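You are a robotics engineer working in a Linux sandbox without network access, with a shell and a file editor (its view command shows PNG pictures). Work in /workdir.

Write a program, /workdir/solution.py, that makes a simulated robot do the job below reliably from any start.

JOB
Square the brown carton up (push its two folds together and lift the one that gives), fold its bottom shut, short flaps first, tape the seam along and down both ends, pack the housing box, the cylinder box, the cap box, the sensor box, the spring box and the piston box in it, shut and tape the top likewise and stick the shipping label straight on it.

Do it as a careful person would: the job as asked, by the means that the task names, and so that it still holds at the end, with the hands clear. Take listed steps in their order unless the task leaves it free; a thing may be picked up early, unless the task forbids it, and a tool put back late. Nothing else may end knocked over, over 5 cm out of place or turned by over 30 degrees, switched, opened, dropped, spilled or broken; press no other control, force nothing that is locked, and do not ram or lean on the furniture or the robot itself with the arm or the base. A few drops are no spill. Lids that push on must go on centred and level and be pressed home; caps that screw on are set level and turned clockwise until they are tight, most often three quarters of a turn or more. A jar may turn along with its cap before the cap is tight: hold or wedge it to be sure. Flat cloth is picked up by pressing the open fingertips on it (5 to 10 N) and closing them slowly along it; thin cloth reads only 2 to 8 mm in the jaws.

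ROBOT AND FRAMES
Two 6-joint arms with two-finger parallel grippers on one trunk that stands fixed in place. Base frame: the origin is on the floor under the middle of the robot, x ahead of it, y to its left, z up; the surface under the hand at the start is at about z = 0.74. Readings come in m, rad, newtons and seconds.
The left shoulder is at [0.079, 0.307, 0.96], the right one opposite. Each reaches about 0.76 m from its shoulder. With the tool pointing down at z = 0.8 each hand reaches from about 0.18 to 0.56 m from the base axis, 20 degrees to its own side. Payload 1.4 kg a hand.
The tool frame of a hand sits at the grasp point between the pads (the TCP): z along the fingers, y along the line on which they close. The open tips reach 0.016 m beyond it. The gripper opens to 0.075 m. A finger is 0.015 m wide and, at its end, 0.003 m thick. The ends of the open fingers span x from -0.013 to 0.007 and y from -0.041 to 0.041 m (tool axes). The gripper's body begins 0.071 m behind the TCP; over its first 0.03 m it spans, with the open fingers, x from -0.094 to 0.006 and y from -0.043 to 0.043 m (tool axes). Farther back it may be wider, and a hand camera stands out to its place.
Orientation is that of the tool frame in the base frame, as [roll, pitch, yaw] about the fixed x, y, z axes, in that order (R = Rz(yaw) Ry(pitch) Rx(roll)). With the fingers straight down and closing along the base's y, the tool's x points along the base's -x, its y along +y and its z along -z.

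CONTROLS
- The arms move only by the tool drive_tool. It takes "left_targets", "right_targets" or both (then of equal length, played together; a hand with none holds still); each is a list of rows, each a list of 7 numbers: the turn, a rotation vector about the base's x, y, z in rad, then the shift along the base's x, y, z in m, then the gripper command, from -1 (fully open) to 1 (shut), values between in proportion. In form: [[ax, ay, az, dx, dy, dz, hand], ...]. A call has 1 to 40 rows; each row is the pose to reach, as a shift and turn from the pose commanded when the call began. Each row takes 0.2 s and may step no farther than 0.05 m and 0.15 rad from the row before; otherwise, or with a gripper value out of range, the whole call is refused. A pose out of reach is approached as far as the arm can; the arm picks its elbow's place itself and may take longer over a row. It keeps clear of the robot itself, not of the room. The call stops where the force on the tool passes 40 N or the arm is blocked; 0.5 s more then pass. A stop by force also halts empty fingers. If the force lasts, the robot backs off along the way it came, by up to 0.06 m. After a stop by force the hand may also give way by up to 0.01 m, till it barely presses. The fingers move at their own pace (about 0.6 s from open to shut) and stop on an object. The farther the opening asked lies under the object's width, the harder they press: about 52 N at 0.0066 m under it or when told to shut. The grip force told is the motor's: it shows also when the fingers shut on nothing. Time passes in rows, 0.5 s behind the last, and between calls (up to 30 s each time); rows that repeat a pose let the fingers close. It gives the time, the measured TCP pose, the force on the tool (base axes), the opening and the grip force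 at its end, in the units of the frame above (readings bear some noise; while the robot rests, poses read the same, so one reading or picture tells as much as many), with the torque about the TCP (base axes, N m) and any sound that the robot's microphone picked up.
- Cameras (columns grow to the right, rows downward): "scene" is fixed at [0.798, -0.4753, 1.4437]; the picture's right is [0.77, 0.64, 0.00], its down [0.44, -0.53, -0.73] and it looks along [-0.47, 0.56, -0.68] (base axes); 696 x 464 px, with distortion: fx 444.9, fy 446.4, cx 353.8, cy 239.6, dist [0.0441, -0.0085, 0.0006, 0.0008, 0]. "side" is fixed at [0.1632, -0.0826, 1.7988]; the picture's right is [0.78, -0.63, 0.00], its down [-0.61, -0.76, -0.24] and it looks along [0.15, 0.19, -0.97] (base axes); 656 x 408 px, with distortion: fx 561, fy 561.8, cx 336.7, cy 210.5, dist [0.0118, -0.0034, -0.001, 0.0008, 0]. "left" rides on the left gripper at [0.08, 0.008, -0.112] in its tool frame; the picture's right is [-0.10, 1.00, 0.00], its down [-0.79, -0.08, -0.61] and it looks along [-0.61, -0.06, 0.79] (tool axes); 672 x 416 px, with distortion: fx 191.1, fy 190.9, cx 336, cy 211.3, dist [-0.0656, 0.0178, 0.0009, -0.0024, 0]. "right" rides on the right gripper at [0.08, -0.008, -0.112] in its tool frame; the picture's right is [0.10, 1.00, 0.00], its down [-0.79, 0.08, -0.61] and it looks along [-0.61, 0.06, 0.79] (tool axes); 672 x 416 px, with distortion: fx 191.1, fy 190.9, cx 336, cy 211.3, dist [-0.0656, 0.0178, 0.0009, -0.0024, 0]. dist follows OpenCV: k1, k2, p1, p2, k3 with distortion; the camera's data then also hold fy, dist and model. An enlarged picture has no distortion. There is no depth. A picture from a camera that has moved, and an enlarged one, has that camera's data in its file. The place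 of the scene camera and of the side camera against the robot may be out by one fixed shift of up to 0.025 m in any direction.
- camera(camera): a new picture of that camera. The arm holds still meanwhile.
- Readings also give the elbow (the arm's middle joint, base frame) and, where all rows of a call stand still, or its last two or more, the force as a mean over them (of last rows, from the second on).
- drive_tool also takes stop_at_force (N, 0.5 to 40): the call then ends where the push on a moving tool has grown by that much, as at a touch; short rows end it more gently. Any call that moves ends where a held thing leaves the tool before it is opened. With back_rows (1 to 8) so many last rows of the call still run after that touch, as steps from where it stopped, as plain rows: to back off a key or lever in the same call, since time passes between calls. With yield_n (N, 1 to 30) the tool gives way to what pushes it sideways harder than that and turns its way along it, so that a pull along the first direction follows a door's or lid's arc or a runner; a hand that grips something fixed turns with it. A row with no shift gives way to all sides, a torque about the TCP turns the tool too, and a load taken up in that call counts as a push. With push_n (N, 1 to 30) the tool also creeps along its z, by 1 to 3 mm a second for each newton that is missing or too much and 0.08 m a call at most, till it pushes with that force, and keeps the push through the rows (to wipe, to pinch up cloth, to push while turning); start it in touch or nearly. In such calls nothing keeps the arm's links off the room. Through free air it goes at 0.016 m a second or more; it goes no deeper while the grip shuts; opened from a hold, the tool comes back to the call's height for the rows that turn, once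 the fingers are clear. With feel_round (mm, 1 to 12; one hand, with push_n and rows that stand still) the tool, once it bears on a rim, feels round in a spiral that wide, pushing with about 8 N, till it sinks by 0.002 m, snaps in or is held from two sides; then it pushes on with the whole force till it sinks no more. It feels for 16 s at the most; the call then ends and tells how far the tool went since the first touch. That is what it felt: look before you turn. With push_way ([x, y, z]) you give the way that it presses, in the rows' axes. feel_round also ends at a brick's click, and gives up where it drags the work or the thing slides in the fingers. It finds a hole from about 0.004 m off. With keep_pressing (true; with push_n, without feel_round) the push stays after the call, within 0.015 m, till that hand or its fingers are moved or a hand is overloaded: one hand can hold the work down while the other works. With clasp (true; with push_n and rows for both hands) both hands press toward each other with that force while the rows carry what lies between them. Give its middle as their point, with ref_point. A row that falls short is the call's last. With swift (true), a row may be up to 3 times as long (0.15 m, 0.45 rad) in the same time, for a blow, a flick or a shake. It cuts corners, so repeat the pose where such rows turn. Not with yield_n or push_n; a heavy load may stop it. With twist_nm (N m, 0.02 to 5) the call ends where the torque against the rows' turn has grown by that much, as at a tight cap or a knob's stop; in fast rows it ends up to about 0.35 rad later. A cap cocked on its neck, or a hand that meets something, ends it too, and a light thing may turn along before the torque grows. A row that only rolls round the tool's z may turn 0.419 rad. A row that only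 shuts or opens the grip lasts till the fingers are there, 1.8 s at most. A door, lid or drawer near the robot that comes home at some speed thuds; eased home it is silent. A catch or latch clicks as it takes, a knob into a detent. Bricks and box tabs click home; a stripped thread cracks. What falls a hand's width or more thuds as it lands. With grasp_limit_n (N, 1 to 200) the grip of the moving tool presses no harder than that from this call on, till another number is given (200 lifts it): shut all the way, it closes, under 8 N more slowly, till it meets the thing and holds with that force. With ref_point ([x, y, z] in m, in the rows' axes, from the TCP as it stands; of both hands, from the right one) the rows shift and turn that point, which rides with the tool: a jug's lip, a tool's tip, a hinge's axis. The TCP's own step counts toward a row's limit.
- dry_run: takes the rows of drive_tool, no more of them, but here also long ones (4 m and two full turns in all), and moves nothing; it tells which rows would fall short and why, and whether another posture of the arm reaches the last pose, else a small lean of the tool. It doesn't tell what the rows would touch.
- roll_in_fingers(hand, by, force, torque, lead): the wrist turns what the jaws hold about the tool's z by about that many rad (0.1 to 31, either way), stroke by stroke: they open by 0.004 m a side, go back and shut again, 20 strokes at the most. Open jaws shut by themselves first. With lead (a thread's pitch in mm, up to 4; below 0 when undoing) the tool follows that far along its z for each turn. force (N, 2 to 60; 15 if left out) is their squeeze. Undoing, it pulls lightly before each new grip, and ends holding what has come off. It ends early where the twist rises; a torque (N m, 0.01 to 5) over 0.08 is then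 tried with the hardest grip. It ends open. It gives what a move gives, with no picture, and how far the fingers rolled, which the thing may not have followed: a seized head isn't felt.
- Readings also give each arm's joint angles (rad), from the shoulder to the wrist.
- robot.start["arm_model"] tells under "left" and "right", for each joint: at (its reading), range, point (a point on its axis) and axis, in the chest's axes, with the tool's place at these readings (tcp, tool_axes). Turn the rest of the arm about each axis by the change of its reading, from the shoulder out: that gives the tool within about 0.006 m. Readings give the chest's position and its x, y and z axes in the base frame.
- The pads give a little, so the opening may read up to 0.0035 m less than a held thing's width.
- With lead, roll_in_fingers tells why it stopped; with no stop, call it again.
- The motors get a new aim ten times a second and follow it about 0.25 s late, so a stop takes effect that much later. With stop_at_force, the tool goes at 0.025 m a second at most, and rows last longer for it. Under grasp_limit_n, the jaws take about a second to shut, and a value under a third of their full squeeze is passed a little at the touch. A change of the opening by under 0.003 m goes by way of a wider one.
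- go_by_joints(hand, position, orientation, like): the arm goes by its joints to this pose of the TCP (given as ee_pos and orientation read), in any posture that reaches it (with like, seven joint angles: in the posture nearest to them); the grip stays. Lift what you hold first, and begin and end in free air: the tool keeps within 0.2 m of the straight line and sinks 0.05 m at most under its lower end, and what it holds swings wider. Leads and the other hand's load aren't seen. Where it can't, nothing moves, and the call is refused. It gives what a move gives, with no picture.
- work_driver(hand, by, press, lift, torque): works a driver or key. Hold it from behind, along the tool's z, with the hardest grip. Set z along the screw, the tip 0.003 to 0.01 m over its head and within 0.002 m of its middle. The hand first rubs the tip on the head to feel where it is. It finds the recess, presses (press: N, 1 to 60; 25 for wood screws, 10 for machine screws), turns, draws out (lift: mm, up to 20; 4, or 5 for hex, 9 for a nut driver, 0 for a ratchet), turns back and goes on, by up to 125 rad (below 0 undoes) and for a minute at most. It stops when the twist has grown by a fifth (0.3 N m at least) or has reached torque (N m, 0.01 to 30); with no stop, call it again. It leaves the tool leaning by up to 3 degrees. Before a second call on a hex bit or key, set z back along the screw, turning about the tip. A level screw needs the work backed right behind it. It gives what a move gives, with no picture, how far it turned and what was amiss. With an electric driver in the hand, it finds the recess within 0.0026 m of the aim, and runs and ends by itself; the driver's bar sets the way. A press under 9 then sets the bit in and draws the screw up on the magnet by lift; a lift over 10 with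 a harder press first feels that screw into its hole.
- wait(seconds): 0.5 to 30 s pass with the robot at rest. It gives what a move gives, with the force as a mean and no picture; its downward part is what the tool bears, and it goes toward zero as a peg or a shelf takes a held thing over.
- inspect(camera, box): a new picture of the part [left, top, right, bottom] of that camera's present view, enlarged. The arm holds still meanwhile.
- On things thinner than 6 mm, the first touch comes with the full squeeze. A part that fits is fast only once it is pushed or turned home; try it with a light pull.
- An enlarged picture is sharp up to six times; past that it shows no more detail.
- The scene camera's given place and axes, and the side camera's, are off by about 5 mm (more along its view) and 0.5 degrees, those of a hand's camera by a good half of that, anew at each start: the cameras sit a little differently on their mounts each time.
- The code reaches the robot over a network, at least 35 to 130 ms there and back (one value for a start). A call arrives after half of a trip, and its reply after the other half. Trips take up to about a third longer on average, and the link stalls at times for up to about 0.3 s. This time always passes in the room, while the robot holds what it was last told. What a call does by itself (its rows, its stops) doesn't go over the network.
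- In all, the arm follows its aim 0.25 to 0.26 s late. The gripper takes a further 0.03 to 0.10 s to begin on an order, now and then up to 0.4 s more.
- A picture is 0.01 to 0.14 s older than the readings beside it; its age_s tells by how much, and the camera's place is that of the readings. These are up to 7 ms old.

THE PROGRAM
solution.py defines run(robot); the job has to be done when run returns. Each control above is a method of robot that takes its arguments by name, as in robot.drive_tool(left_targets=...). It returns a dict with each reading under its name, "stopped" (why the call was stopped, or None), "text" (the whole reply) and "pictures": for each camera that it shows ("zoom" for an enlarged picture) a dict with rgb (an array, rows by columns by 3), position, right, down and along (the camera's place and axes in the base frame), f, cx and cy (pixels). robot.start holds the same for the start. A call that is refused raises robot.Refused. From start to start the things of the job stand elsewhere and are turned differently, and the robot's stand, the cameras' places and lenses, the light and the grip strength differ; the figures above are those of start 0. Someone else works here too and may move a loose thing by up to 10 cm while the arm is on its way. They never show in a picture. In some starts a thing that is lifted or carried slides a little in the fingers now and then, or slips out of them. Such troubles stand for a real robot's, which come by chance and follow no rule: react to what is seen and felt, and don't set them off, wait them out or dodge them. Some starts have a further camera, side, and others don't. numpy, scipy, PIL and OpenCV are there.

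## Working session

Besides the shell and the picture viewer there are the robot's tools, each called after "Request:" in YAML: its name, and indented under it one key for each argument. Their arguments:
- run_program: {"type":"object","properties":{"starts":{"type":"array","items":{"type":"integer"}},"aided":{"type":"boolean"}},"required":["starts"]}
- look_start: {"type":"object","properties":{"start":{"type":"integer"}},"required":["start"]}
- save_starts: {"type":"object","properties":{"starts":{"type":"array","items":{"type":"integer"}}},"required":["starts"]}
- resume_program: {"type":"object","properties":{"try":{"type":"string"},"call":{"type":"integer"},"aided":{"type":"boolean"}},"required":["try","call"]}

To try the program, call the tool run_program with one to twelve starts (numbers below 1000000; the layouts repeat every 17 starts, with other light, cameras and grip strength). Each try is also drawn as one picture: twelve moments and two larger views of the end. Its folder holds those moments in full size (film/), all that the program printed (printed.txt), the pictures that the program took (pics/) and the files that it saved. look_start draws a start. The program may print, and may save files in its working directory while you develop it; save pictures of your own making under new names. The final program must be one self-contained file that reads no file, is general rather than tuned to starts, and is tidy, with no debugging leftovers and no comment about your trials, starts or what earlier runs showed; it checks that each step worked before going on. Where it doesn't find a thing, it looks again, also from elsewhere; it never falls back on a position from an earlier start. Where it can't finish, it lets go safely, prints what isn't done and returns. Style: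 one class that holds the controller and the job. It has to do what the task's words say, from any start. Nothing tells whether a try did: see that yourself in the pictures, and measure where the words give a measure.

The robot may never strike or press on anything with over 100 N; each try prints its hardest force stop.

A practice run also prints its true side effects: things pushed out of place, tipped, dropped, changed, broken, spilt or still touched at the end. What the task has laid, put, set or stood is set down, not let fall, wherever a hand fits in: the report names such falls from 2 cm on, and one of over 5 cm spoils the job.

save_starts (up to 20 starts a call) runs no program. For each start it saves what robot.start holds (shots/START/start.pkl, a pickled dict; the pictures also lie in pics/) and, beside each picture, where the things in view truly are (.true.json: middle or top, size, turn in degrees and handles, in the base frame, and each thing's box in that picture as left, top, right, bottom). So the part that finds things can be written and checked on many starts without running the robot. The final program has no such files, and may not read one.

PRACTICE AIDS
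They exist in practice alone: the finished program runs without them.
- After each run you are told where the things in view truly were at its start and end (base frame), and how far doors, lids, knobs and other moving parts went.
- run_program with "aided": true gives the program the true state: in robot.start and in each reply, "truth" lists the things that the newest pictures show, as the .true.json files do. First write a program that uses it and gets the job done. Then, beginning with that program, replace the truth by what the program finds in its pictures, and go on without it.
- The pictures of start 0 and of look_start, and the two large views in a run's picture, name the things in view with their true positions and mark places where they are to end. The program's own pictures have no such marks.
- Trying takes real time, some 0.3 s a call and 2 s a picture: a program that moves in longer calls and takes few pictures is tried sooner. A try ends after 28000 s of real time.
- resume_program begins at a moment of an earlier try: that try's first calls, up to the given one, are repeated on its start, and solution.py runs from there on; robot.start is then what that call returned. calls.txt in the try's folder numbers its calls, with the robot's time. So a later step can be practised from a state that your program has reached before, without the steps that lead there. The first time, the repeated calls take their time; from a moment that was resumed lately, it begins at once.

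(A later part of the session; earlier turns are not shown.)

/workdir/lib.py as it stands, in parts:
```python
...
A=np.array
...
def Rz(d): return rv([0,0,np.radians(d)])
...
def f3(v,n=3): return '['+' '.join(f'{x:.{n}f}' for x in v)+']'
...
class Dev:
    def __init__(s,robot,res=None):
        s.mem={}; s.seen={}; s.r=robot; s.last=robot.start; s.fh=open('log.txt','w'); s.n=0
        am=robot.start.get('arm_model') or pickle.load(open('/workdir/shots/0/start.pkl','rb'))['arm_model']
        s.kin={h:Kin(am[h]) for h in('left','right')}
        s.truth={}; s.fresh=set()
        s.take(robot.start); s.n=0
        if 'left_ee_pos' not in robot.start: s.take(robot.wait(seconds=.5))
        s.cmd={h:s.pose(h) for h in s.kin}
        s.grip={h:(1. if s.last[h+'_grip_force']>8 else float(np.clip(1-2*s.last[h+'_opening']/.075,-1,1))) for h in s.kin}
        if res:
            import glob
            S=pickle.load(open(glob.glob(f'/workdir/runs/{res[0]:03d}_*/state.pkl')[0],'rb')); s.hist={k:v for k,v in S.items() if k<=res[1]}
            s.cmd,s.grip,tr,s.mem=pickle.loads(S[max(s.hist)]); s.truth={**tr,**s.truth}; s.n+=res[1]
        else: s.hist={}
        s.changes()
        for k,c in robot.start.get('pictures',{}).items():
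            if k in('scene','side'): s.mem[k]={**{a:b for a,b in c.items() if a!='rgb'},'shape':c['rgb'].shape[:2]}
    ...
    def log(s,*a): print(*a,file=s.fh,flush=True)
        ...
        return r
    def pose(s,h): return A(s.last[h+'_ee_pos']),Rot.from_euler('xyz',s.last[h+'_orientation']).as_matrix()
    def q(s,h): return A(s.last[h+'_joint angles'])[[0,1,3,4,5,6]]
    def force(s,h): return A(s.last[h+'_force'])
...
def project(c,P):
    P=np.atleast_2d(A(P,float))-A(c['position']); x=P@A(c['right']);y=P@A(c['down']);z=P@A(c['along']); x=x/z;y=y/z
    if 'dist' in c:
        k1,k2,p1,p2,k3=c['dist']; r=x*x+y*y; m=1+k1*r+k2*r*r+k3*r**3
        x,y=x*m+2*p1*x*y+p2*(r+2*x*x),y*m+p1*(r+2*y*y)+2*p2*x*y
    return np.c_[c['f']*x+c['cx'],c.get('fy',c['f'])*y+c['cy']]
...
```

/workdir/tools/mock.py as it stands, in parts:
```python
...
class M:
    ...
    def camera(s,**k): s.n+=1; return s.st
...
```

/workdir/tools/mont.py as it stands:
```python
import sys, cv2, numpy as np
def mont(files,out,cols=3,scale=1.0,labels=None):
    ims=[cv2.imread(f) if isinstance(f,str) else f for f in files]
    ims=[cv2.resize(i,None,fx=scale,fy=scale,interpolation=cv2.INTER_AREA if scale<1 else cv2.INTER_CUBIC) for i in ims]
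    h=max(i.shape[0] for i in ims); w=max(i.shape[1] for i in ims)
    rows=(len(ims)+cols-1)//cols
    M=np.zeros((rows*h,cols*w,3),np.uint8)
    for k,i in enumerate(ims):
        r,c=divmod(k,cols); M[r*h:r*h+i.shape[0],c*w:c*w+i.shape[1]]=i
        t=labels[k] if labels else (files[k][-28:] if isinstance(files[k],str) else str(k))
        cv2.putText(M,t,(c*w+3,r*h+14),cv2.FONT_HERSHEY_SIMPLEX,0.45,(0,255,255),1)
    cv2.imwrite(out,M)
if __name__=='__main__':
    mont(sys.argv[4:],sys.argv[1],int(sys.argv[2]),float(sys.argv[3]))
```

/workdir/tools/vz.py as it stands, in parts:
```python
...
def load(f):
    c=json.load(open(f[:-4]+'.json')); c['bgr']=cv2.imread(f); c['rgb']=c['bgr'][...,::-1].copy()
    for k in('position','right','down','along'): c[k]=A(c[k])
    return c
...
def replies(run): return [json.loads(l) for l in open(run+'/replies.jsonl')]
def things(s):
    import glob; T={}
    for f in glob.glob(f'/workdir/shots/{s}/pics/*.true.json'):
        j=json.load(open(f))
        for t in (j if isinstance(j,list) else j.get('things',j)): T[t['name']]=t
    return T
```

```bash
cd /workdir; cat > tools/col.py <<'E'
import sys,os; sys.path.insert(0,'tools')
from vz import *
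def lc(rgb):
    l=np.log(rgb.astype(np.float32)+4); return np.stack([l[...,0]-l[...,1],l[...,2]-l[...,1],l.mean(-1)],-1)
def table(c):
    g=np.mgrid[.2:.7:.01,-.5:.5:.01].reshape(2,-1).T; P=np.c_[g,np.full(len(g),.74)]
    ok=(P-c['position'])@c['along']>.45*np.linalg.norm(P-c['position'],axis=1)
    uv=project(c,P[ok]).round().astype(int); H,W=c['rgb'].shape[:2]; uv=uv[(uv>=0).all(1)&(uv[:,0]<W)&(uv[:,1]<H)]
    L=lc(cv2.blur(c['rgb'],(3,3))[uv[:,1],uv[:,0]]); gr=-L[:,0]-L[:,1]
    sel=L[(gr>np.percentile(gr,75))&(gr<np.percentile(gr,97))]
    m=np.median(sel,0); sel=L[np.linalg.norm(L[:,:2]-m[:2],axis=1)<.06]
    return np.median(sel,0),len(sel)/len(L)
if __name__=='__main__':
  S={}
  for s in sorted(map(int,os.listdir('shots'))):
    T=things(s)
    for k in('scene','side','left','right'):
        c=load(f'shots/{s}/pics/000_{k}.png'); t,fr=table(c); S.setdefault('table',[]).append(np.r_[t[:2],t[2]]); S.setdefault('frac',[]).append([fr]*3)
        L=lc(c['rgb'])-t; H,W=L.shape[:2]
        vis={x['name'] for x in json.load(open(f'shots/{s}/pics/000_{k}.true.json'))}
        def put(n,P):
            uv=project(c,P).round().astype(int); uv=uv[(uv>=0).all(1)&(uv[:,0]<W)&(uv[:,1]<H)]
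            if len(uv)>2: S.setdefault(n,[]).append(np.median(L[uv[:,1],uv[:,0]],0))
        rg=np.random.default_rng(0).uniform(-1,1,(40,3))
        for n,x in T.items():
            if n not in vis: continue
            if n=='brown carton back wall': put('carton',x['centre']+rg*[.06,.06,0])
            if n=='order board': put('board',x['centre']+rg*[.1,.1,0])
            if n=='shipping label': put('label',x['centre']+rg*[.03,.03,0])
            if n=='red tape gun': put('gun',x['handles'][0]+rg*.004); put('tape',x['centre']+(A([.035,.0095,.028])+.045*np.c_[np.cos(rg[:,0]*3),np.sin(rg[:,0]*3),0*rg[:,0]])@Rz(x['yaw']).T)
            if n.endswith(' box'):
                R=Rz(x['yaw']); e=R.T@(c['position']-x['centre']); i=int(np.argmax(abs(e[:2])))
                if abs(e[i])/np.linalg.norm(e)>.4:
                    l=rg*.3*x['size']; l[:,i]=np.sign(e[i])*x['size'][i]/2; put(n,x['centre']+l@R.T)
  for n,v in S.items(): v=A(v); print(n.ljust(13),len(v),*[f3(np.percentile(v[:,i],[0 if n in('table','frac') else 10,50,100 if n in('table','frac') else 90]),2) for i in range(3)])
E
python3 tools/col.py; python3 tools/mont.py v/a.png 3 .8 $(ls runs/046_start161/pics/*.png | sed -n '6p;12p;20p;30p;36p;42p')
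```

```text
Traceback (most recent call last):
  File "/workdir/tools/col.py", line 20, in <module>
    vis={x['name'] for x in json.load(open(f'shots/{s}/pics/000_{k}.true.json'))}
         ~^^^^^^^^
TypeError: string indices must be integers, not 'str'
```

View /workdir/v/a.png

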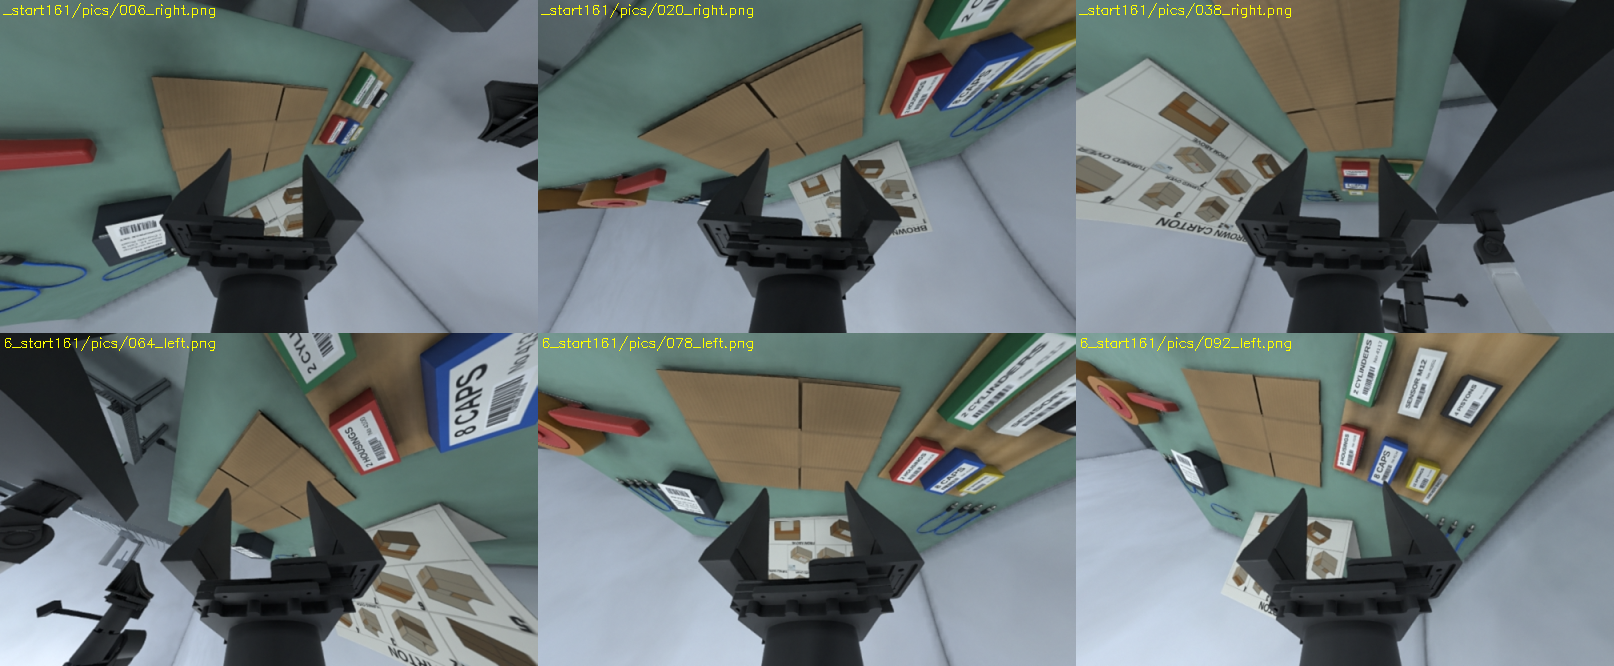

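```bash
cd /workdir; head -c 300 shots/0/pics/000_left.true.json; echo; sed -i "s/for x in json.load(open(f'shots\/{s}\/pics\/000_{k}.true.json'))}/for x in json.load(open(f'shots\/{s}\/pics\/000_{k}.true.json'))['things']}/" tools/col.py; python3 tools/col.py
```

```text
{"time_s": 0.0, "things": [{"name": "brown carton", "centre": [0.281, 0.073, 0.742], "size": [0.22, 0.091, 0.004], "yaw": -26.0, "tilt": 0, "foot_top_z": [0.74, 0.743], "box": [116, 94, 195, 197]}, {"name": "housing box", "centre": [0.398, 0.46, 0.763], "size": [0.088, 0.046, 0.03], "yaw": -86.0, "t
table         148 [-0.35 -0.26 -0.01] [-0.19 -0.03 0.02] [4.52 4.80 5.14]
frac          148 [0.24 0.36 0.50] [0.24 0.36 0.50] [0.24 0.36 0.50]
housing box   112 [0.16 0.44 1.10] [-0.07 0.03 0.09] [-0.91 -0.51 0.22]
cylinder box  106 [-0.35 0.10 0.25] [-0.29 -0.17 0.07] [-0.89 -0.50 -0.01]
cap box       110 [-0.19 0.13 0.37] [-0.14 0.37 0.64] [-0.92 -0.62 0.04]
sensor box    105 [0.19 0.22 0.38] [-0.23 0.04 0.08] [-0.61 -0.10 0.41]
spring box    107 [0.20 0.30 0.39] [-1.00 -0.29 0.08] [-0.81 -0.36 0.34]
piston box    98 [0.19 0.21 0.39] [-0.22 0.08 0.11] [-1.34 -0.68 0.16]
label         144 [0.16 0.21 0.23] [0.05 0.07 0.12] [-0.26 0.56 0.67]
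board         124 [0.20 0.24 0.35] [-0.18 -0.01 0.08] [-0.47 -0.27 -0.11]
carton        130 [0.33 0.40 0.41] [-0.22 -0.21 -0.10] [-0.59 -0.08 -0.04]
```

```bash
mkdir -p /workdir/src; cd /workdir; cat > src/a_geom.py <<'E'
"""Erects a flat carton, tapes its bottom, packs six boxes, tapes the top and labels it.

Lengths are in metres, forces in newtons and angles in degrees, except for joint angles and
rotation vectors, which are in radians. A pose is a pair (position, rotation matrix).
"""
import re
from collections import namedtuple

import cv2
import numpy as np
from scipy.spatial.transform import Rotation

X, Y, Z = np.eye(3)
HANDS = ("left", "right")
TABLE = 0.74


# ---------------------------------------------------------------- geometry

def vec(*values):
    return np.array(values, float)


def unit(v):
    return np.asarray(v, float) / np.linalg.norm(v)


def sin(angle):
    return np.sin(np.radians(angle))


def cos(angle):
    return np.cos(np.radians(angle))


def heading(angle):
    """The level unit vector with this azimuth."""
    return vec(cos(angle), sin(angle), 0)


def azimuth(v):
    return np.degrees(np.arctan2(v[1], v[0]))


def wrap(angle, period=360):
    return (angle + period / 2) % period - period / 2


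def cross(a, b):
    return vec(a[1] * b[2] - a[2] * b[1], a[2] * b[0] - a[0] * b[2], a[0] * b[1] - a[1] * b[0])


def from_rotvec(v):
    angle = np.linalg.norm(v)
    if angle < 1e-12:
        return np.eye(3)
    x, y, z = np.asarray(v) / angle
    skew = np.array([[0, -z, y], [z, 0, -x], [-y, x, 0]])
    return np.eye(3) + np.sin(angle) * skew + (1 - np.cos(angle)) * skew @ skew


def to_rotvec(rot):
    return Rotation.from_matrix(rot).as_rotvec()


def turn(axis, angle):
    return from_rotvec(unit(axis) * np.radians(angle))


def frame(z, x=None, y=None):
    """The rotation with this z axis whose x (or y) axis is nearest to the one given."""
    z = unit(z)
    x = unit(x - z * (x @ z)) if x is not None else unit(cross(y, z))
    return np.column_stack([x, cross(z, x), z])


def least_squares(residuals, x, steps, rounds=3, tolerance=None):
    """Gauss-Newton. Residuals beyond `tolerance` (one value, or one each) count less and less."""
    x = np.array(x, float)
    for _ in range(rounds):
        now = residuals(x)
        slopes = np.column_stack([residuals(x + step) - now for step in np.diag(steps)])
        shift = np.zeros(len(x))
        for _ in range(1 if tolerance is None else 4):
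            left = now + slopes @ shift
            weight = np.ones(len(now)) if tolerance is None else 1 / (1 + (left / tolerance) ** 2)
            shift = np.linalg.lstsq(slopes * np.sqrt(weight)[:, None], -now * np.sqrt(weight), rcond=None)[0]
        x += shift * steps
    return x

E
cat > src/b_arm.py <<'E'

# ---------------------------------------------------------------- the arms

SIDE = {"left": -1, "right": 1}
OTHER = {"left": "right", "right": "left"}
SHOULDER = {"left": vec(0.06, 0.3, 0.96), "right": vec(0.06, -0.3, 0.96)}
JOINT_RANGE = np.array([[-2.583, 3.019], [-1.536, 2.059], [0.035, 3.054],
                        [-1.536, 1.536], [0.035, 3.107], [-2.059, 2.059]])
JOINT_STIFFNESS = vec(80, 80, 80, 10, 10, 10)
UPPER_ARM, FOREARM, ELBOW_OFFSET, WRIST = 0.264, 0.245, 0.06, 0.074
WRIST_TO_TCP = vec(0.0441, 0, 0.1663)
TIP = vec(0, 0, 0.016)
WIDE = 0.075
DOWN = np.diag([-1.0, 1.0, -1.0])

Chain = namedtuple("Chain", "tcp rot points axes")


def chain(hand, joints):
    """Forward kinematics: the tool's pose, and a point on each joint's axis with that axis."""
    side = SIDE[hand]
    out = vec(np.cos(joints[0]), side * np.sin(joints[0]), 0)
    across = vec(-out[1], out[0], 0)
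    upper, fore, wrist = (np.sin(a) * out + np.cos(a) * Z for a in np.cumsum(joints[1:4]))
    shoulder = SHOULDER[hand] + 0.02 * out
    elbow = shoulder + UPPER_ARM * upper
    pitch = elbow + ELBOW_OFFSET * cross(fore, across) + FOREARM * fore
    yaw = pitch + WRIST * wrist
    under = cross(across, wrist)
    z = np.sin(joints[4]) * wrist + side * np.cos(joints[4]) * across
    x = np.cos(joints[5]) * under + side * np.sin(joints[5]) * cross(z, under)
    rot = np.column_stack([x, cross(z, x), z])
    return Chain(yaw + rot @ WRIST_TO_TCP, rot,
                 np.array([SHOULDER[hand], shoulder, elbow, pitch, yaw, yaw]),
                 np.array([side * Z, across, across, across, side * under, side * z]))


def joints_for(hand, pos, rot):
    """Inverse kinematics: the joint angles, and their room to the nearest limit in radians."""
    side = SIDE[hand]
    wrist = pos - rot @ WRIST_TO_TCP - SHOULDER[hand]
    swing = np.arctan2(wrist[1], wrist[0])
    out = vec(np.cos(swing), np.sin(swing), 0)
    z = rot[:, 2]
    lateral = np.arcsin(np.clip(z[1] * out[0] - z[0] * out[1], -1, 1))
    pitch = np.arctan2(-z[2], z @ out)
    pitch += 2 * np.pi * (pitch < -1.5)
    ahead = np.hypot(wrist[0], wrist[1]) - 0.02 - WRIST * np.cos(pitch)
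    up = wrist[2] + WRIST * np.sin(pitch)
    fore, span = np.hypot(FOREARM, ELBOW_OFFSET), np.hypot(ahead, up)
    bend = np.arccos(np.clip((span ** 2 - UPPER_ARM ** 2 - fore ** 2) / (2 * UPPER_ARM * fore), -1, 1))
    lift = np.arctan2(ahead, up) - np.arctan2(fore * np.sin(bend), UPPER_ARM + fore * np.cos(bend))
    elbow = bend + np.arctan2(ELBOW_OFFSET, FOREARM)
    under = -np.sin(pitch) * out - np.cos(pitch) * Z
    roll = np.arctan2(cross(under, rot[:, 0]) @ z, under @ rot[:, 0])
    joints = vec(side * swing, lift, elbow, pitch - lift - elbow + np.pi / 2,
                 np.pi / 2 - side * lateral, side * roll)
    room = min((joints - JOINT_RANGE[:, 0]).min(), (JOINT_RANGE[:, 1] - joints).min(),
               8 * (UPPER_ARM + fore - span))
    return joints, room


def hand_balls(opening):
    """The hand as balls (x, y, z, radius) in the tool frame; the last four are its camera."""
    balls = []
    for side in (1, -1):
        for x, z, r in ((0.003, 0.012, 0.004), (-0.005, 0.012, 0.004), (0.002, 0.001, 0.006),
                        (-0.013, 0.002, 0.006), (0, -0.013, 0.008), (-0.024, -0.011, 0.008),
                        (-0.003, -0.031, 0.011), (-0.022, -0.03, 0.011), (-0.04, -0.028, 0.01),
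                        (-0.005, -0.056, 0.014), (-0.03, -0.055, 0.014), (-0.055, -0.05, 0.014),
                        (-0.079, -0.058, 0.014)):
            balls.append((x, side * (opening / 2 + r - 0.002), z, r))
        balls += [(x, side * 0.026, -0.084, 0.018) for x in (-0.01, -0.033, -0.056, -0.079)]
    balls += [(-0.01, 0, -0.084, 0.018), (-0.079, 0, -0.088, 0.018)]
    balls += [(-0.044, 0, z, 0.034) for z in (-0.11, -0.138, -0.166)]
    balls += [(0.005, 0, -0.122, 0.01), (0.03, 0, -0.122, 0.01), (0.055, 0, -0.122, 0.01), (0.086, 0, -0.12, 0.019)]
    return np.array(balls)


def placed(balls, pos, rot):
    return np.column_stack([balls[:, :3] @ rot.T + pos, balls[:, 3]])


def link_balls(hand, joints):
    """Upper arm, forearm and wrist as balls in the base frame."""
    _, shoulder, elbow, pitch, yaw, _ = chain(hand, joints).points
    fore = turn(cross(Z, shoulder - SHOULDER[hand]), np.degrees(np.arctan2(ELBOW_OFFSET, FOREARM))) @ unit(pitch - elbow)
    centres = np.vstack([np.linspace(shoulder, elbow, 9), np.linspace(pitch - FOREARM * fore, pitch, 9),
                         (pitch + yaw) / 2, yaw])
    return np.column_stack([centres, np.full(len(centres), 0.035)])

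E
cat > src/c_vision.py <<'E'

# ---------------------------------------------------------------- models of the things

Prism = namedtuple("Prism", "normals offsets starts ends faces")
Part = namedtuple("Part", "shape pos rot colour")


def prism(corners, low, high):
    """A convex solid: a polygon, given anticlockwise, drawn out along z."""
    corners = np.asarray(corners, float)
    count = len(corners)
    index = np.arange(count)
    sides = np.roll(corners, -1, 0) - corners
    normals = np.column_stack([sides[:, 1], -sides[:, 0], 0 * index]) / np.linalg.norm(sides, axis=1)[:, None]
    foot, top = (np.column_stack([corners, np.full(count, z)]) for z in (low, high))
    return Prism(np.vstack([normals, -Z, Z]), np.r_[(normals * foot).sum(1), -low, high],
                 np.vstack([foot, top, foot]), np.vstack([np.roll(foot, -1, 0), np.roll(top, -1, 0), top]),
                 np.column_stack([np.tile(index, 3), np.r_[0 * index + count, 0 * index + count + 1, np.roll(index, 1)]]))


def block(x0, x1, y0, y1, z0, z1):
    return prism([(x0, y0), (x1, y0), (x1, y1), (x0, y1)], z0, z1)


def disc(x, y, radius, low, high):
    return prism([(x + radius * cos(a), y + radius * sin(a)) for a in range(0, 360, 15)], low, high)


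LENGTH, WIDTH, FLAP, CARD = 0.22, 0.15, 0.075, 0.0035
SHORT_HINGE, LONG_HINGE = 0.042, 0.0455
END = LENGTH / 2 + CARD
FLANK = WIDTH / 2 + CARD
RIM = LONG_HINGE + FLAP
FACE = LONG_HINGE + CARD / 2
WALLS = [block(-half, half, 0, CARD, -hinge, hinge)
         for half, hinge in ((WIDTH / 2, SHORT_HINGE), (LENGTH / 2, LONG_HINGE))]
FLAPS = [block(-half + 0.003, half - 0.003, -CARD / 2, CARD / 2, 0, FLAP) for half in (WIDTH / 2, LENGTH / 2)]


def carton_parts(centre, axes, corner=90, upper=(0, 0, 0, 0), lower=(0, 0, 0, 0)):
    """Walls and flaps. The axes are length u, width v and tube w; sides go +u, +v, -u, -v."""
    u, v, w = axes.T
    slant = cos(corner) * u + sin(corner) * v
    parts = []
    for index in range(4):
        sign, long = (1, 1, -1, -1)[index], index % 2
        middle = centre + sign * (WIDTH / 2 * slant if long else LENGTH / 2 * u)
        out = sign * (v if long else cross(slant, w))
        parts.append(Part(WALLS[long], middle, frame(w, y=out), "card"))
        for up, fold in ((w, upper[index]), (-w, lower[index])):
            hinge = middle + CARD / 2 * out + (LONG_HINGE if long else SHORT_HINGE) * up
            rot = frame(cos(fold) * up - sin(fold) * out, x=cross(out, up))
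            parts.append(Part(FLAPS[long], hinge, rot, "card"))
    return parts


def lying_carton(x, y, yaw, corner=2):
    """The tube lying on the long wall whose middle is at x, y."""
    u = heading(yaw)
    centre = vec(x, y, TABLE + CARD) + WIDTH / 2 * (cos(corner) * u + sin(corner) * Z)
    return carton_parts(centre, np.column_stack([u, Z, cross(u, Z)]), corner)


BOARD_TOP = TABLE + 0.008
BOXES = {"housing": ("red", vec(0.088, 0.046, 0.030)), "cylinder": ("green", vec(0.088, 0.046, 0.034)),
         "cap": ("blue", vec(0.088, 0.046, 0.036)), "sensor": ("white", vec(0.080, 0.036, 0.026)),
         "spring": ("yellow", vec(0.056, 0.042, 0.028)), "piston": ("black", vec(0.052, 0.046, 0.030))}
BOX_SHAPES = {name: block(-size[0] / 2, size[0] / 2, -size[1] / 2, size[1] / 2, 0, size[2])
              for name, (_, size) in BOXES.items()}
BOARD = block(-0.135, 0.135, -0.12, 0.12, 0, BOARD_TOP - TABLE)


def box_parts(name, x, y, yaw, foot=BOARD_TOP):
    return [Part(BOX_SHAPES[name], vec(x, y, foot), turn(Z, yaw), BOXES[name][0])]


def board_parts(x, y, yaw):
    return [Part(BOARD, vec(x, y, TABLE), turn(Z, yaw), "card")]


# ---------------------------------------------------------------- seeing

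# Hue, its tolerance and the least and greatest saturation, in the plane of log(R/G) and log(B/G).
HUES = {"card": (-56, 24, 0.15, 0.9), "red": (0, 22, 0.4, 9), "green": (-150, 24, 0.36, 9),
        "blue": (125, 24, 0.35, 9), "yellow": (-82, 14, 0.62, 9), "table": (-162, 35, 0.11, 0.4)}

Edges = namedtuple("Edges", "part local pixel normal inner scale")


def ramp(value, edge, width):
    return np.clip(0.5 + (value - edge) / width, 0, 1)


def likeness(view, colour):
    """For each pixel, how much it looks like the named colour, from 0 to 1."""
    if colour not in view["maps"]:
        red, blue, light = cv2.split(view["tone"])
        saturation = np.hypot(red, blue)
        if colour == "white":
            like = ramp(-saturation, -0.13, 0.1) * ramp(light, -0.55, 0.2)
        elif colour == "paper":
            like = ramp(-saturation, -0.13, 0.1) * ramp(light, 0.25, 0.25)
        elif colour == "black":
            like = ramp(-saturation, -0.2, 0.1) * ramp(-light, 0.55, 0.3)
        else:
            hue, spread, least, most = HUES[colour]
            off = np.abs(wrap(np.degrees(np.arctan2(blue, red)) - hue))
            like = ramp(-off, -spread, 16) * ramp(saturation, least, 0.12) * ramp(-saturation, -most, 0.12)
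        view["maps"][colour] = like.astype(np.float32)
    return view["maps"][colour]


def project(view, points, pose=None):
    """Pixels of points in the base frame; those far outside the field get negative ones."""
    pos, rot = pose or view["pose"]
    local = (np.atleast_2d(points) - pos) @ rot
    depth = np.maximum(local[..., 2], 1e-6)
    x, y = np.clip(local[..., 0] / depth, -9, 9), np.clip(local[..., 1] / depth, -9, 9)
    k1, k2, p1, p2, k3 = view["dist"]
    r = x * x + y * y
    gain = 1 + r * (k1 + r * (k2 + r * k3))
    bent = np.stack([x * gain + 2 * p1 * x * y + p2 * (r + 2 * x * x),
                     y * gain + p1 * (r + 2 * y * y) + 2 * p2 * x * y], -1)
    return np.where(r[..., None] < 6, bent * view["focal"] + view["middle"], -999)


def rays(view, pixels):
    """Unit directions of pixels in the base frame."""
    (fx, fy), (cx, cy) = view["focal"], view["middle"]
    flat = cv2.undistortPointsIter(np.asarray(pixels, float).reshape(-1, 1, 2),
                                   np.array([[fx, 0, cx], [0, fy, cy], [0, 0, 1]]), view["dist"],
                                   None, None, (3, 20, 1e-7))[:, 0]
    ways = np.column_stack([flat, np.ones(len(flat))]) @ view["pose"][1].T
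    return ways / np.linalg.norm(ways, axis=1)[:, None]


def sample(image, pixels):
    """The image's values at an array of pixels; zero outside it."""
    flat = pixels.reshape(-1, 2).astype(np.float32)
    grid = np.resize(flat, (-(-len(flat) // 1024), 1024, 2))
    values = cv2.remap(image, grid[..., 0], grid[..., 1], cv2.INTER_LINEAR)
    return values.reshape(-1, *image.shape[2:])[:len(flat)].reshape(pixels.shape[:-1] + image.shape[2:])


def first_hits(origin, ways, parts):
    """Distance to, index of and face normal of the first part that each ray meets."""
    nearest, which, normal = np.full(len(ways), np.inf), np.full(len(ways), -1), np.zeros((len(ways), 3))
    for index, part in enumerate(parts):
        normals = part.shape.normals @ part.rot.T
        slope = ways @ normals.T + 1e-12
        reach = (part.shape.offsets - normals @ (origin - part.pos)) / slope
        entries = np.where(slope < 0, reach, -np.inf)
        enter = entries.max(1)
        hit = (enter < np.where(slope > 0, reach, np.inf).min(1)) & (enter > 0) & (enter < nearest)
        nearest[hit], which[hit], normal[hit] = enter[hit], index, normals[entries.argmax(1)[hit]]
    return nearest, which, normal


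def outline(view, parts, screens=(), spacing=0.008):
    """Points on the edges of the parts that should show in the view; `screens` only hide them."""
    eye = view["pose"][0]
    owner, local, along, outward = [], [], [], []
    for index, part in enumerate(parts):
        shape = part.shape
        facing = shape.normals @ (part.rot.T @ (eye - part.pos)) > shape.offsets
        for edge in np.flatnonzero(facing[shape.faces[:, 0]] != facing[shape.faces[:, 1]]):
            run = shape.ends[edge] - shape.starts[edge]
            count = int(np.linalg.norm(run) / spacing + 0.5)
            if count:
                local.append(shape.starts[edge] + np.outer((np.arange(count) + 0.5) / count, run))
                owner += [index] * count
                along += [part.rot @ unit(run)] * count
                outward += [part.rot @ shape.normals[shape.faces[edge]].sum(0)] * count
    owner, local = np.array(owner, int), np.vstack(local + [np.zeros((0, 3))])
    along, outward = np.reshape(along, (-1, 3)), np.reshape(outward, (-1, 3))
    points = on_parts(parts, owner, local)
    distance = np.linalg.norm(points - eye, axis=1)
    ways = (points - eye) / distance[:, None]
    aside = np.cross(ways, along)
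    aside *= (np.sign((aside * outward).sum(1)) / (np.linalg.norm(aside, axis=1) + 1e-9))[:, None]
    solids = list(parts) + list(screens)
    nudge = aside / distance[:, None]
    before, _, own_face = first_hits(eye, ways - 0.004 * nudge, solids)
    beyond, behind, next_face = first_hits(eye, ways + 0.004 * nudge, solids)
    colours = np.array([part.colour for part in solids] + [""])
    inner = colours[behind] == colours[owner]
    pixel = project(view, points)
    tangent = project(view, points + 0.001 * along) - pixel
    normal = tangent[:, ::-1] * (1, -1) / (np.linalg.norm(tangent, axis=1)[:, None] + 1e-9)
    scale = (normal * (project(view, points + 0.001 * aside) - pixel)).sum(1) / 0.001
    normal *= np.sign(scale)[:, None]
    keep = (np.minimum(before, beyond) > distance - 0.015) & (np.abs(scale) > 50)
    keep &= first_hits(eye, ways, solids)[0] > distance - 0.002
    keep &= ~inner | ((own_face * next_face).sum(1) < 0.7)
    if len(pixel):
        keep &= sample(view["free"], pixel) > 0.9
    return Edges(*(field[keep] for field in (owner, local, pixel, normal, inner, np.abs(scale))))


def on_parts(parts, owner, local):
    """Points given in their parts' frames, in the base frame."""
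    rots, origins = np.array([part.rot for part in parts]), np.array([part.pos for part in parts])
    return np.einsum("nij,nj->ni", rots[owner], local) + origins[owner]


def match(view, parts, edges, reach):
    """Seeks each edge point across its edge, as far as `reach`: the pixels found and their quality."""
    if not len(edges.part):
        return edges.pixel, np.zeros(0)
    span = np.clip(reach * edges.scale, 3, 60)
    steps = np.arange(-int(span.max()) - 5, int(span.max()) + 6)
    tangent = edges.normal[:, ::-1] * (1, -1)
    lines = (edges.pixel[:, None, None] + steps[:, None, None] * edges.normal[:, None, None]
             + vec(-1.5, 0, 1.5)[:, None] * tangent[:, None, None])
    like = np.zeros(lines.shape[:2])
    colours = np.array([part.colour for part in parts])[edges.part]
    for colour in set(colours):
        like[colours == colour] = sample(likeness(view, colour), lines[colours == colour]).mean(2)
    shade = sample(view["rgb"], lines).mean(2)
    slope = np.linalg.norm(np.gradient(shade, axis=1), axis=2)
    inside = (np.roll(like, 1, 1) + np.roll(like, 2, 1) + np.roll(like, 3, 1)) / 3
    outside = (np.roll(like, -2, 1) + np.roll(like, -3, 1) + np.roll(like, -4, 1)) / 3
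    fits = np.where(edges.inner[:, None], 0.6 * inside * outside, np.clip(inside - outside, 0, 1))
    quality = fits * slope / (slope + np.where(edges.inner, 6, 2)[:, None])
    quality *= (slope >= np.roll(slope, 1, 1)) & (slope >= np.roll(slope, -1, 1)) & (np.abs(steps) <= span[:, None])
    free = sample(view["free"], lines[:, :, 1])
    quality *= (np.roll(free, 4, 1) > 0.9) & (np.roll(free, -4, 1) > 0.9)
    best = (quality * np.exp(-(steps / span[:, None]) ** 2)).argmax(1)
    rows = np.arange(len(best))
    low, top, high = (slope[rows, (best + k) % len(steps)] for k in (-1, 0, 1))
    offset = steps[best] + np.clip(0.5 * (high - low) / (2 * top - low - high + 1e-6), -0.5, 0.5)
    return edges.pixel + offset[:, None] * edges.normal, quality[rows, best]


def sightings(view, parts, reach, screens=(), spacing=0.008):
    """The edge points that were found, at the pixels where they were, and how many were sought."""
    edges = outline(view, parts, screens, spacing)
    pixel, quality = match(view, parts, edges, reach)
    return Edges(*(field[quality > 0.25] for field in edges._replace(pixel=pixel))), np.sum(~edges.inner)


def misses(view, parts, edges, pose=None):
    """How far, in metres at the thing, the model's edges lie from where they were seen."""
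    pixel = project(view, on_parts(parts, edges.part, edges.local), pose)
    return np.clip(((pixel - edges.pixel) * edges.normal).sum(1) / edges.scale, -0.1, 0.1)

E
cat > tools/cal.py <<'E'
import sys,glob; sys.path.insert(0,'tools')
from vz import load,replies,things,f3,Rot,json,pickle,mont
for f in('a_geom','b_arm','c_vision'): exec(open(f'src/{f}.py').read())
from col import table,lc
def mkview(c,r):
    t,_=table(c); v=dict(pose=(c['position'],np.c_[c['right'],c['down'],c['along']]),focal=vec(c['f'],c.get('fy',c['f'])),middle=vec(c['cx'],c['cy']),dist=np.array(c.get('dist',np.zeros(5)),float),maps={})
    v['rgb']=cv2.GaussianBlur(c['rgb'].astype(np.float32),(0,0),.7); v['tone']=(lc(v['rgb'])-t+[-.21,-.07,0]).astype(np.float32)
    H,W=c['rgb'].shape[:2]; g=np.stack(np.meshgrid(np.arange(2,W,4),np.arange(2,H,4)),-1); w=rays(v,g); free=np.ones(len(w),bool)
    for h in HANDS:
        q=np.array(r[h+'_joint angles'])[[0,1,3,4,5,6]]; R=Rot.from_euler('xyz',r[h+'_orientation']).as_matrix()
        B=np.vstack([placed(hand_balls(r[h+'_opening']),r[h+'_ee_pos'],R),link_balls(h,q)]); d=B[:,:3]-c['position']; n=np.linalg.norm(d,axis=1)
        own=np.linalg.norm(c['position']-r[h+'_ee_pos'])<.15; rad=B[:,3]+(.004 if own else .02); k=n>rad+.03
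        free&=~(w@(d[k]/n[k,None]).T>np.sqrt(1-(rad[k]/n[k])**2)).any(1)
    v['free']=cv2.resize(free.reshape(g.shape[:2]).astype(np.float32),(W,H)); return v
def draw(v,parts,e=None):
    im=np.ascontiguousarray((v['rgb']*(.6+.4*v['free'][...,None]))[...,::-1].astype(np.uint8)); o=outline(v,parts)
    for p,i in zip(o.pixel,o.inner): cv2.circle(im,tuple(np.round(p).astype(int)),1,(255,0,255) if i else (0,0,255),-1)
    if e is not None:
        for p in e.pixel: im[int(round(p[1])),int(round(p[0]))]=(0,255,255)
    return im
def world(T):
    t=T['brown carton']; P=lying_carton(*t['centre'][:2],t['yaw'])
    for n in BOXES: t=T[n+' box']; P+=box_parts(n,*t['centre'][:2],t['yaw'])
    if 'order board' in T: t=T['order board']; P+=board_parts(*t['centre'][:2],t['yaw'])
    return P
def fitcam(v,P,piv):
    p0,R0=v['pose']; x=np.zeros(6)
    pose=lambda x:(piv+x[:3]+from_rotvec(x[3:])@(p0-piv),from_rotvec(x[3:])@R0)
    for reach in(.04,.03,.02,.012,.008,.005,.004):
        v['pose']=pose(x); e,n=sightings(v,P,reach)
        x=least_squares(lambda x:np.r_[misses(v,P,e,pose(x))*np.where(e.inner,.3,1),reach*.3*x/[.01,.01,.01,.1,.1,.1]],x,[1e-4]*6,2,np.r_[np.full(len(e.part),reach/4),[9]*6])
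    v['pose']=pose(x); m=misses(v,P,e)[~e.inner]; return x,e,(np.abs(m)<.002).sum()/n,np.median(np.abs(m))
if __name__=='__main__':
  D={}; ims=[]
  for run in sys.argv[1:]:
    R={r['n']:r for r in replies(run)}; T={}
    for r in R.values():
        for t in r.get('truth') or []: T[t['name']]=t
    P=world(T)
    for f in sorted(glob.glob(run+'/pics/*t.png'))[2:]:
        n=int(f.split('/')[-1][:3]); h=f.split('_')[-1][:-4]; r=R[n] if h+'_ee_pos' in R[n] else R[n-1]
        v=mkview(load(f),r); x,e,fr,md=fitcam(v,P,np.array(r[h+'_ee_pos']))
        D.setdefault((run,h),[]).append((np.array(r[h+'_joint angles'])[[0,1,3,4,5,6]],x,fr,md,r[h+'_ee_pos'],r[h+'_orientation']))
        if n%8==0: print(n,h,f3(x[:3]*1e3,0),f3(np.degrees(x[3:]),1),round(fr,2),round(md*1e3,2))
        if n%16==0: ims.append(draw(v,P,e))
  pickle.dump(D,open('v/cal.pkl','wb')); mont(ims[1:9:2],'v/a.png',2,1.1)
E
time python3 tools/cal.py runs/046_start12 runs/046_start161
```

```text
8 right [-5 -3 1] [1.5 -1.4 0.3] 0.78 0.34
24 right [-4 3 2] [1.2 -1.7 -0.2] 0.71 0.4
56 left [-1 3 -8] [0.6 2.3 -3.2] 0.31 0.57
72 left [14 6 4] [3.8 0.6 -2.4] 0.9 0.29Traceback (most recent call last):
  File "/workdir/tools/cal.py", line 42, in <module>
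    v=mkview(load(f),r); x,e,fr,md=fitcam(v,P,np.array(r[h+'_ee_pos']))
  File "/workdir/tools/cal.py", line 10, in mkview
    q=np.array(r[h+'_joint angles'])[[0,1,3,4,5,6]]; R=Rot.from_euler('xyz',r[h+'_orientation']).as_matrix()
               ~^^^^^^^^^^^^^^^^^^^
KeyError: 'left_joint angles'

real	0m7.426s
user	0m11.200s
sys	0m0.159s
```

View /workdir/v/a.png

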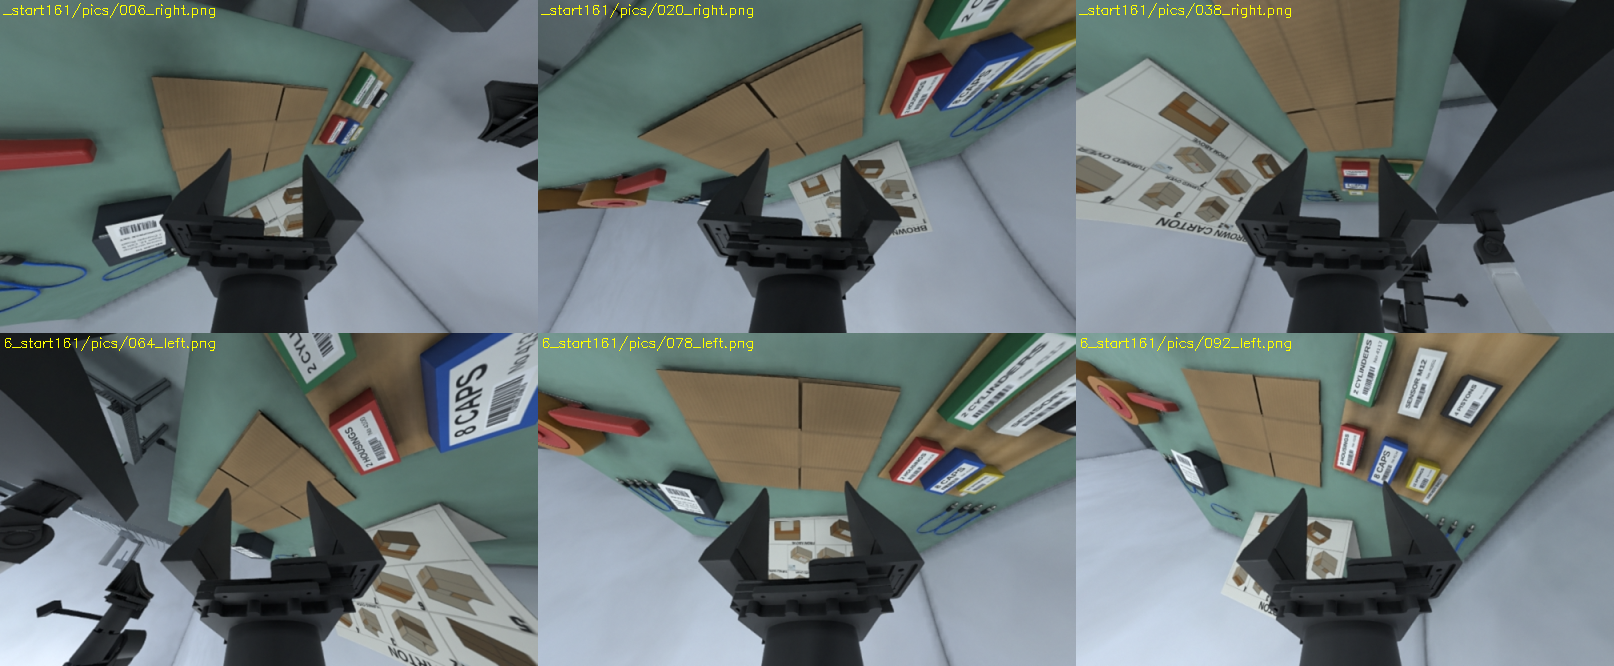

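```bash
cd /workdir; python3 - <<'E'
import sys; sys.path.insert(0,'tools')
from vz import *
R=replies('runs/046_start12')
for r in R[2:4]+R[-3:-2]: print(r['n'],[k for k in r if k!='truth'])
E
ls runs/046_start12/pics/*.png | sed -n '5,7p;47,52p' | xargs -n1 basename; tail -4 runs/046_start12/calls.txt
```

```text
2 ['n', 'stopped', 'text', 'time_s', 'left_ee_pos', 'left_orientation', 'left_force', 'left_wrist_torque', 'left_opening', 'left_grip_force', 'left_joint angles', 'left_elbow', 'right_ee_pos', 'right_orientation', 'right_force', 'right_wrist_torque', 'right_opening', 'right_grip_force', 'right_joint angles', 'right_elbow', "right joints allow a turn about the tool's z of", 'chest position', 'chest axes']
3 ['n', 'stopped', 'text', 'taken']
91 ['n', 'stopped', 'text', 'time_s', 'left_ee_pos', 'left_orientation', 'left_force', 'left_wrist_torque', 'left_opening', 'left_grip_force', 'left_joint angles', 'left_elbow', 'right_ee_pos', 'right_orientation', 'right_force', 'right_wrist_torque', 'right_opening', 'right_grip_force', 'right_joint angles', 'right_elbow', "left joints allow a turn about the tool's z of", 'chest position', 'chest axes']
004_right.png
006_right.png
008_right.png
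103_left.png
105_left.png
107_scene.png
108_side.png
90 91.5 s camera
91 93.3 s drive_tool
92 93.3 s camera
93 93.4 s camera
```

```bash
cd /workdir; ls runs/046_start12/pics/*.png | xargs -n1 basename | tr '\n' ' ' | cut -c1-900; python3 - <<'E'
import sys; sys.path.insert(0,'tools')
from vz import *
R=replies('runs/046_start12'); print(); print(R[3]['text'][:300], R[3]['taken']); print(R[2]['text'][-300:])
E
grep '!!' runs/046_start12/log.txt | head -5
```

```text
000_left.png 000_right.png 000_scene.png 000_side.png 004_right.png 006_right.png 008_right.png 010_right.png 013_right.png 015_right.png 017_right.png 020_right.png 022_right.png 024_right.png 026_right.png 029_right.png 031_right.png 033_right.png 036_right.png 038_right.png 041_right.png 043_right.png 045_right.png 047_right.png 050_right.png 052_right.png 056_left.png 058_left.png 060_left.png 063_left.png 065_left.png 067_left.png 070_left.png 072_left.png 074_left.png 077_left.png 079_left.png 081_left.png 084_left.png 086_left.png 089_left.png 091_left.png 093_left.png 096_left.png 098_left.png 100_left.png 103_left.png 105_left.png 107_scene.png 108_side.png 

taken 
0753
right_grip_force: 0.1
right_joint angles: [0.485, -0.122, 0.0, 1.939, 0.925, 1.379, -0.052]
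right_elbow: [0.0502, -0.3033, 1.2212]
right joints allow a turn about the tool's z of: [2.269, -2.094]
chest position: [0.0001, 0.0, 0.96]
chest axes: [[1.0, 0.0, 0.0], [0.0, 1.0, 0.0], [0.0, 0.0, 1.0]]
```

```bash
cd /workdir; python3 - <<'E'
s=open('tools/cal.py').read()
s=s.replace("""    for f in sorted(glob.glob(run+'/pics/*t.png'))[2:]:
        n=int(f.split('/')[-1][:3]); h=f.split('_')[-1][:-4]; r=R[n] if h+'_ee_pos' in R[n] else R[n-1]""","""    for f,n in zip(sorted(glob.glob(run+'/pics/*t.png'))[2:],[n for n in R if 'taken' in R[n]]):
        h=f.split('_')[-1][:-4]; r=R[n-1]""").replace("n%8==0","n%8<2").replace("n%16==0","n%16<2")
open('tools/cal.py','w').write(s)
E
rm v/a.png; time python3 tools/cal.py runs/046_start12 runs/046_start161
```

```text
9 right [-1 -2 1] [1.4 -1.1 0.0] 0.72 0.46
17 right [-3 2 -0] [1.0 -1.6 0.0] 0.79 0.41
25 right [-2 -1 1] [1.0 -1.5 0.2] 0.73 0.52
33 right [-1 -5 1] [0.5 -1.8 0.1] 0.62 0.65
41 right [-4 1 2] [1.1 -1.6 0.2] 0.91 0.25
48 left [8 10 -2] [0.5 2.0 -3.1] 0.74 0.38
56 left [8 3 -1] [2.9 2.0 -2.2] 0.93 0.26
64 left [5 8 -9] [4.0 0.8 -1.9] 0.82 0.31
72 left [7 11 -4] [2.2 1.9 -2.4] 0.68 0.42
80 left [7 1 -1] [3.0 2.3 -2.4] 0.79 0.44
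88 left [9 4 -8] [4.7 2.2 -0.2] 0.73 0.52
9 right [-5 1 5] [-0.1 -5.6 2.2] 0.71 0.36
17 right [-11 16 10] [0.7 -3.9 2.1] 0.86 0.21
25 right [-10 16 9] [1.8 -4.0 2.8] 0.78 0.42
33 right [-0 2 7] [-0.2 -5.0 2.8] 0.68 0.35
41 right [-2 12 8] [-0.0 -5.3 2.8] 0.97 0.3
48 left [3 -3 -4] [2.4 -2.8 0.5] 0.82 0.58
56 left [3 -1 -3] [2.0 -2.1 0.3] 0.97 0.17
64 left [-0 -1 -4] [1.6 -2.1 -0.5] 0.83 0.24
72 left [1 -1 2] [1.6 -2.0 -0.2] 0.86 0.21
80 left [4 -0 -4] [2.2 -1.8 -0.6] 0.86 0.66
88 left [1 1 3] [1.7 -1.7 0.4] 0.86 0.23
real	0m17.508s
user	0m26.193s
sys	0m0.253s
```

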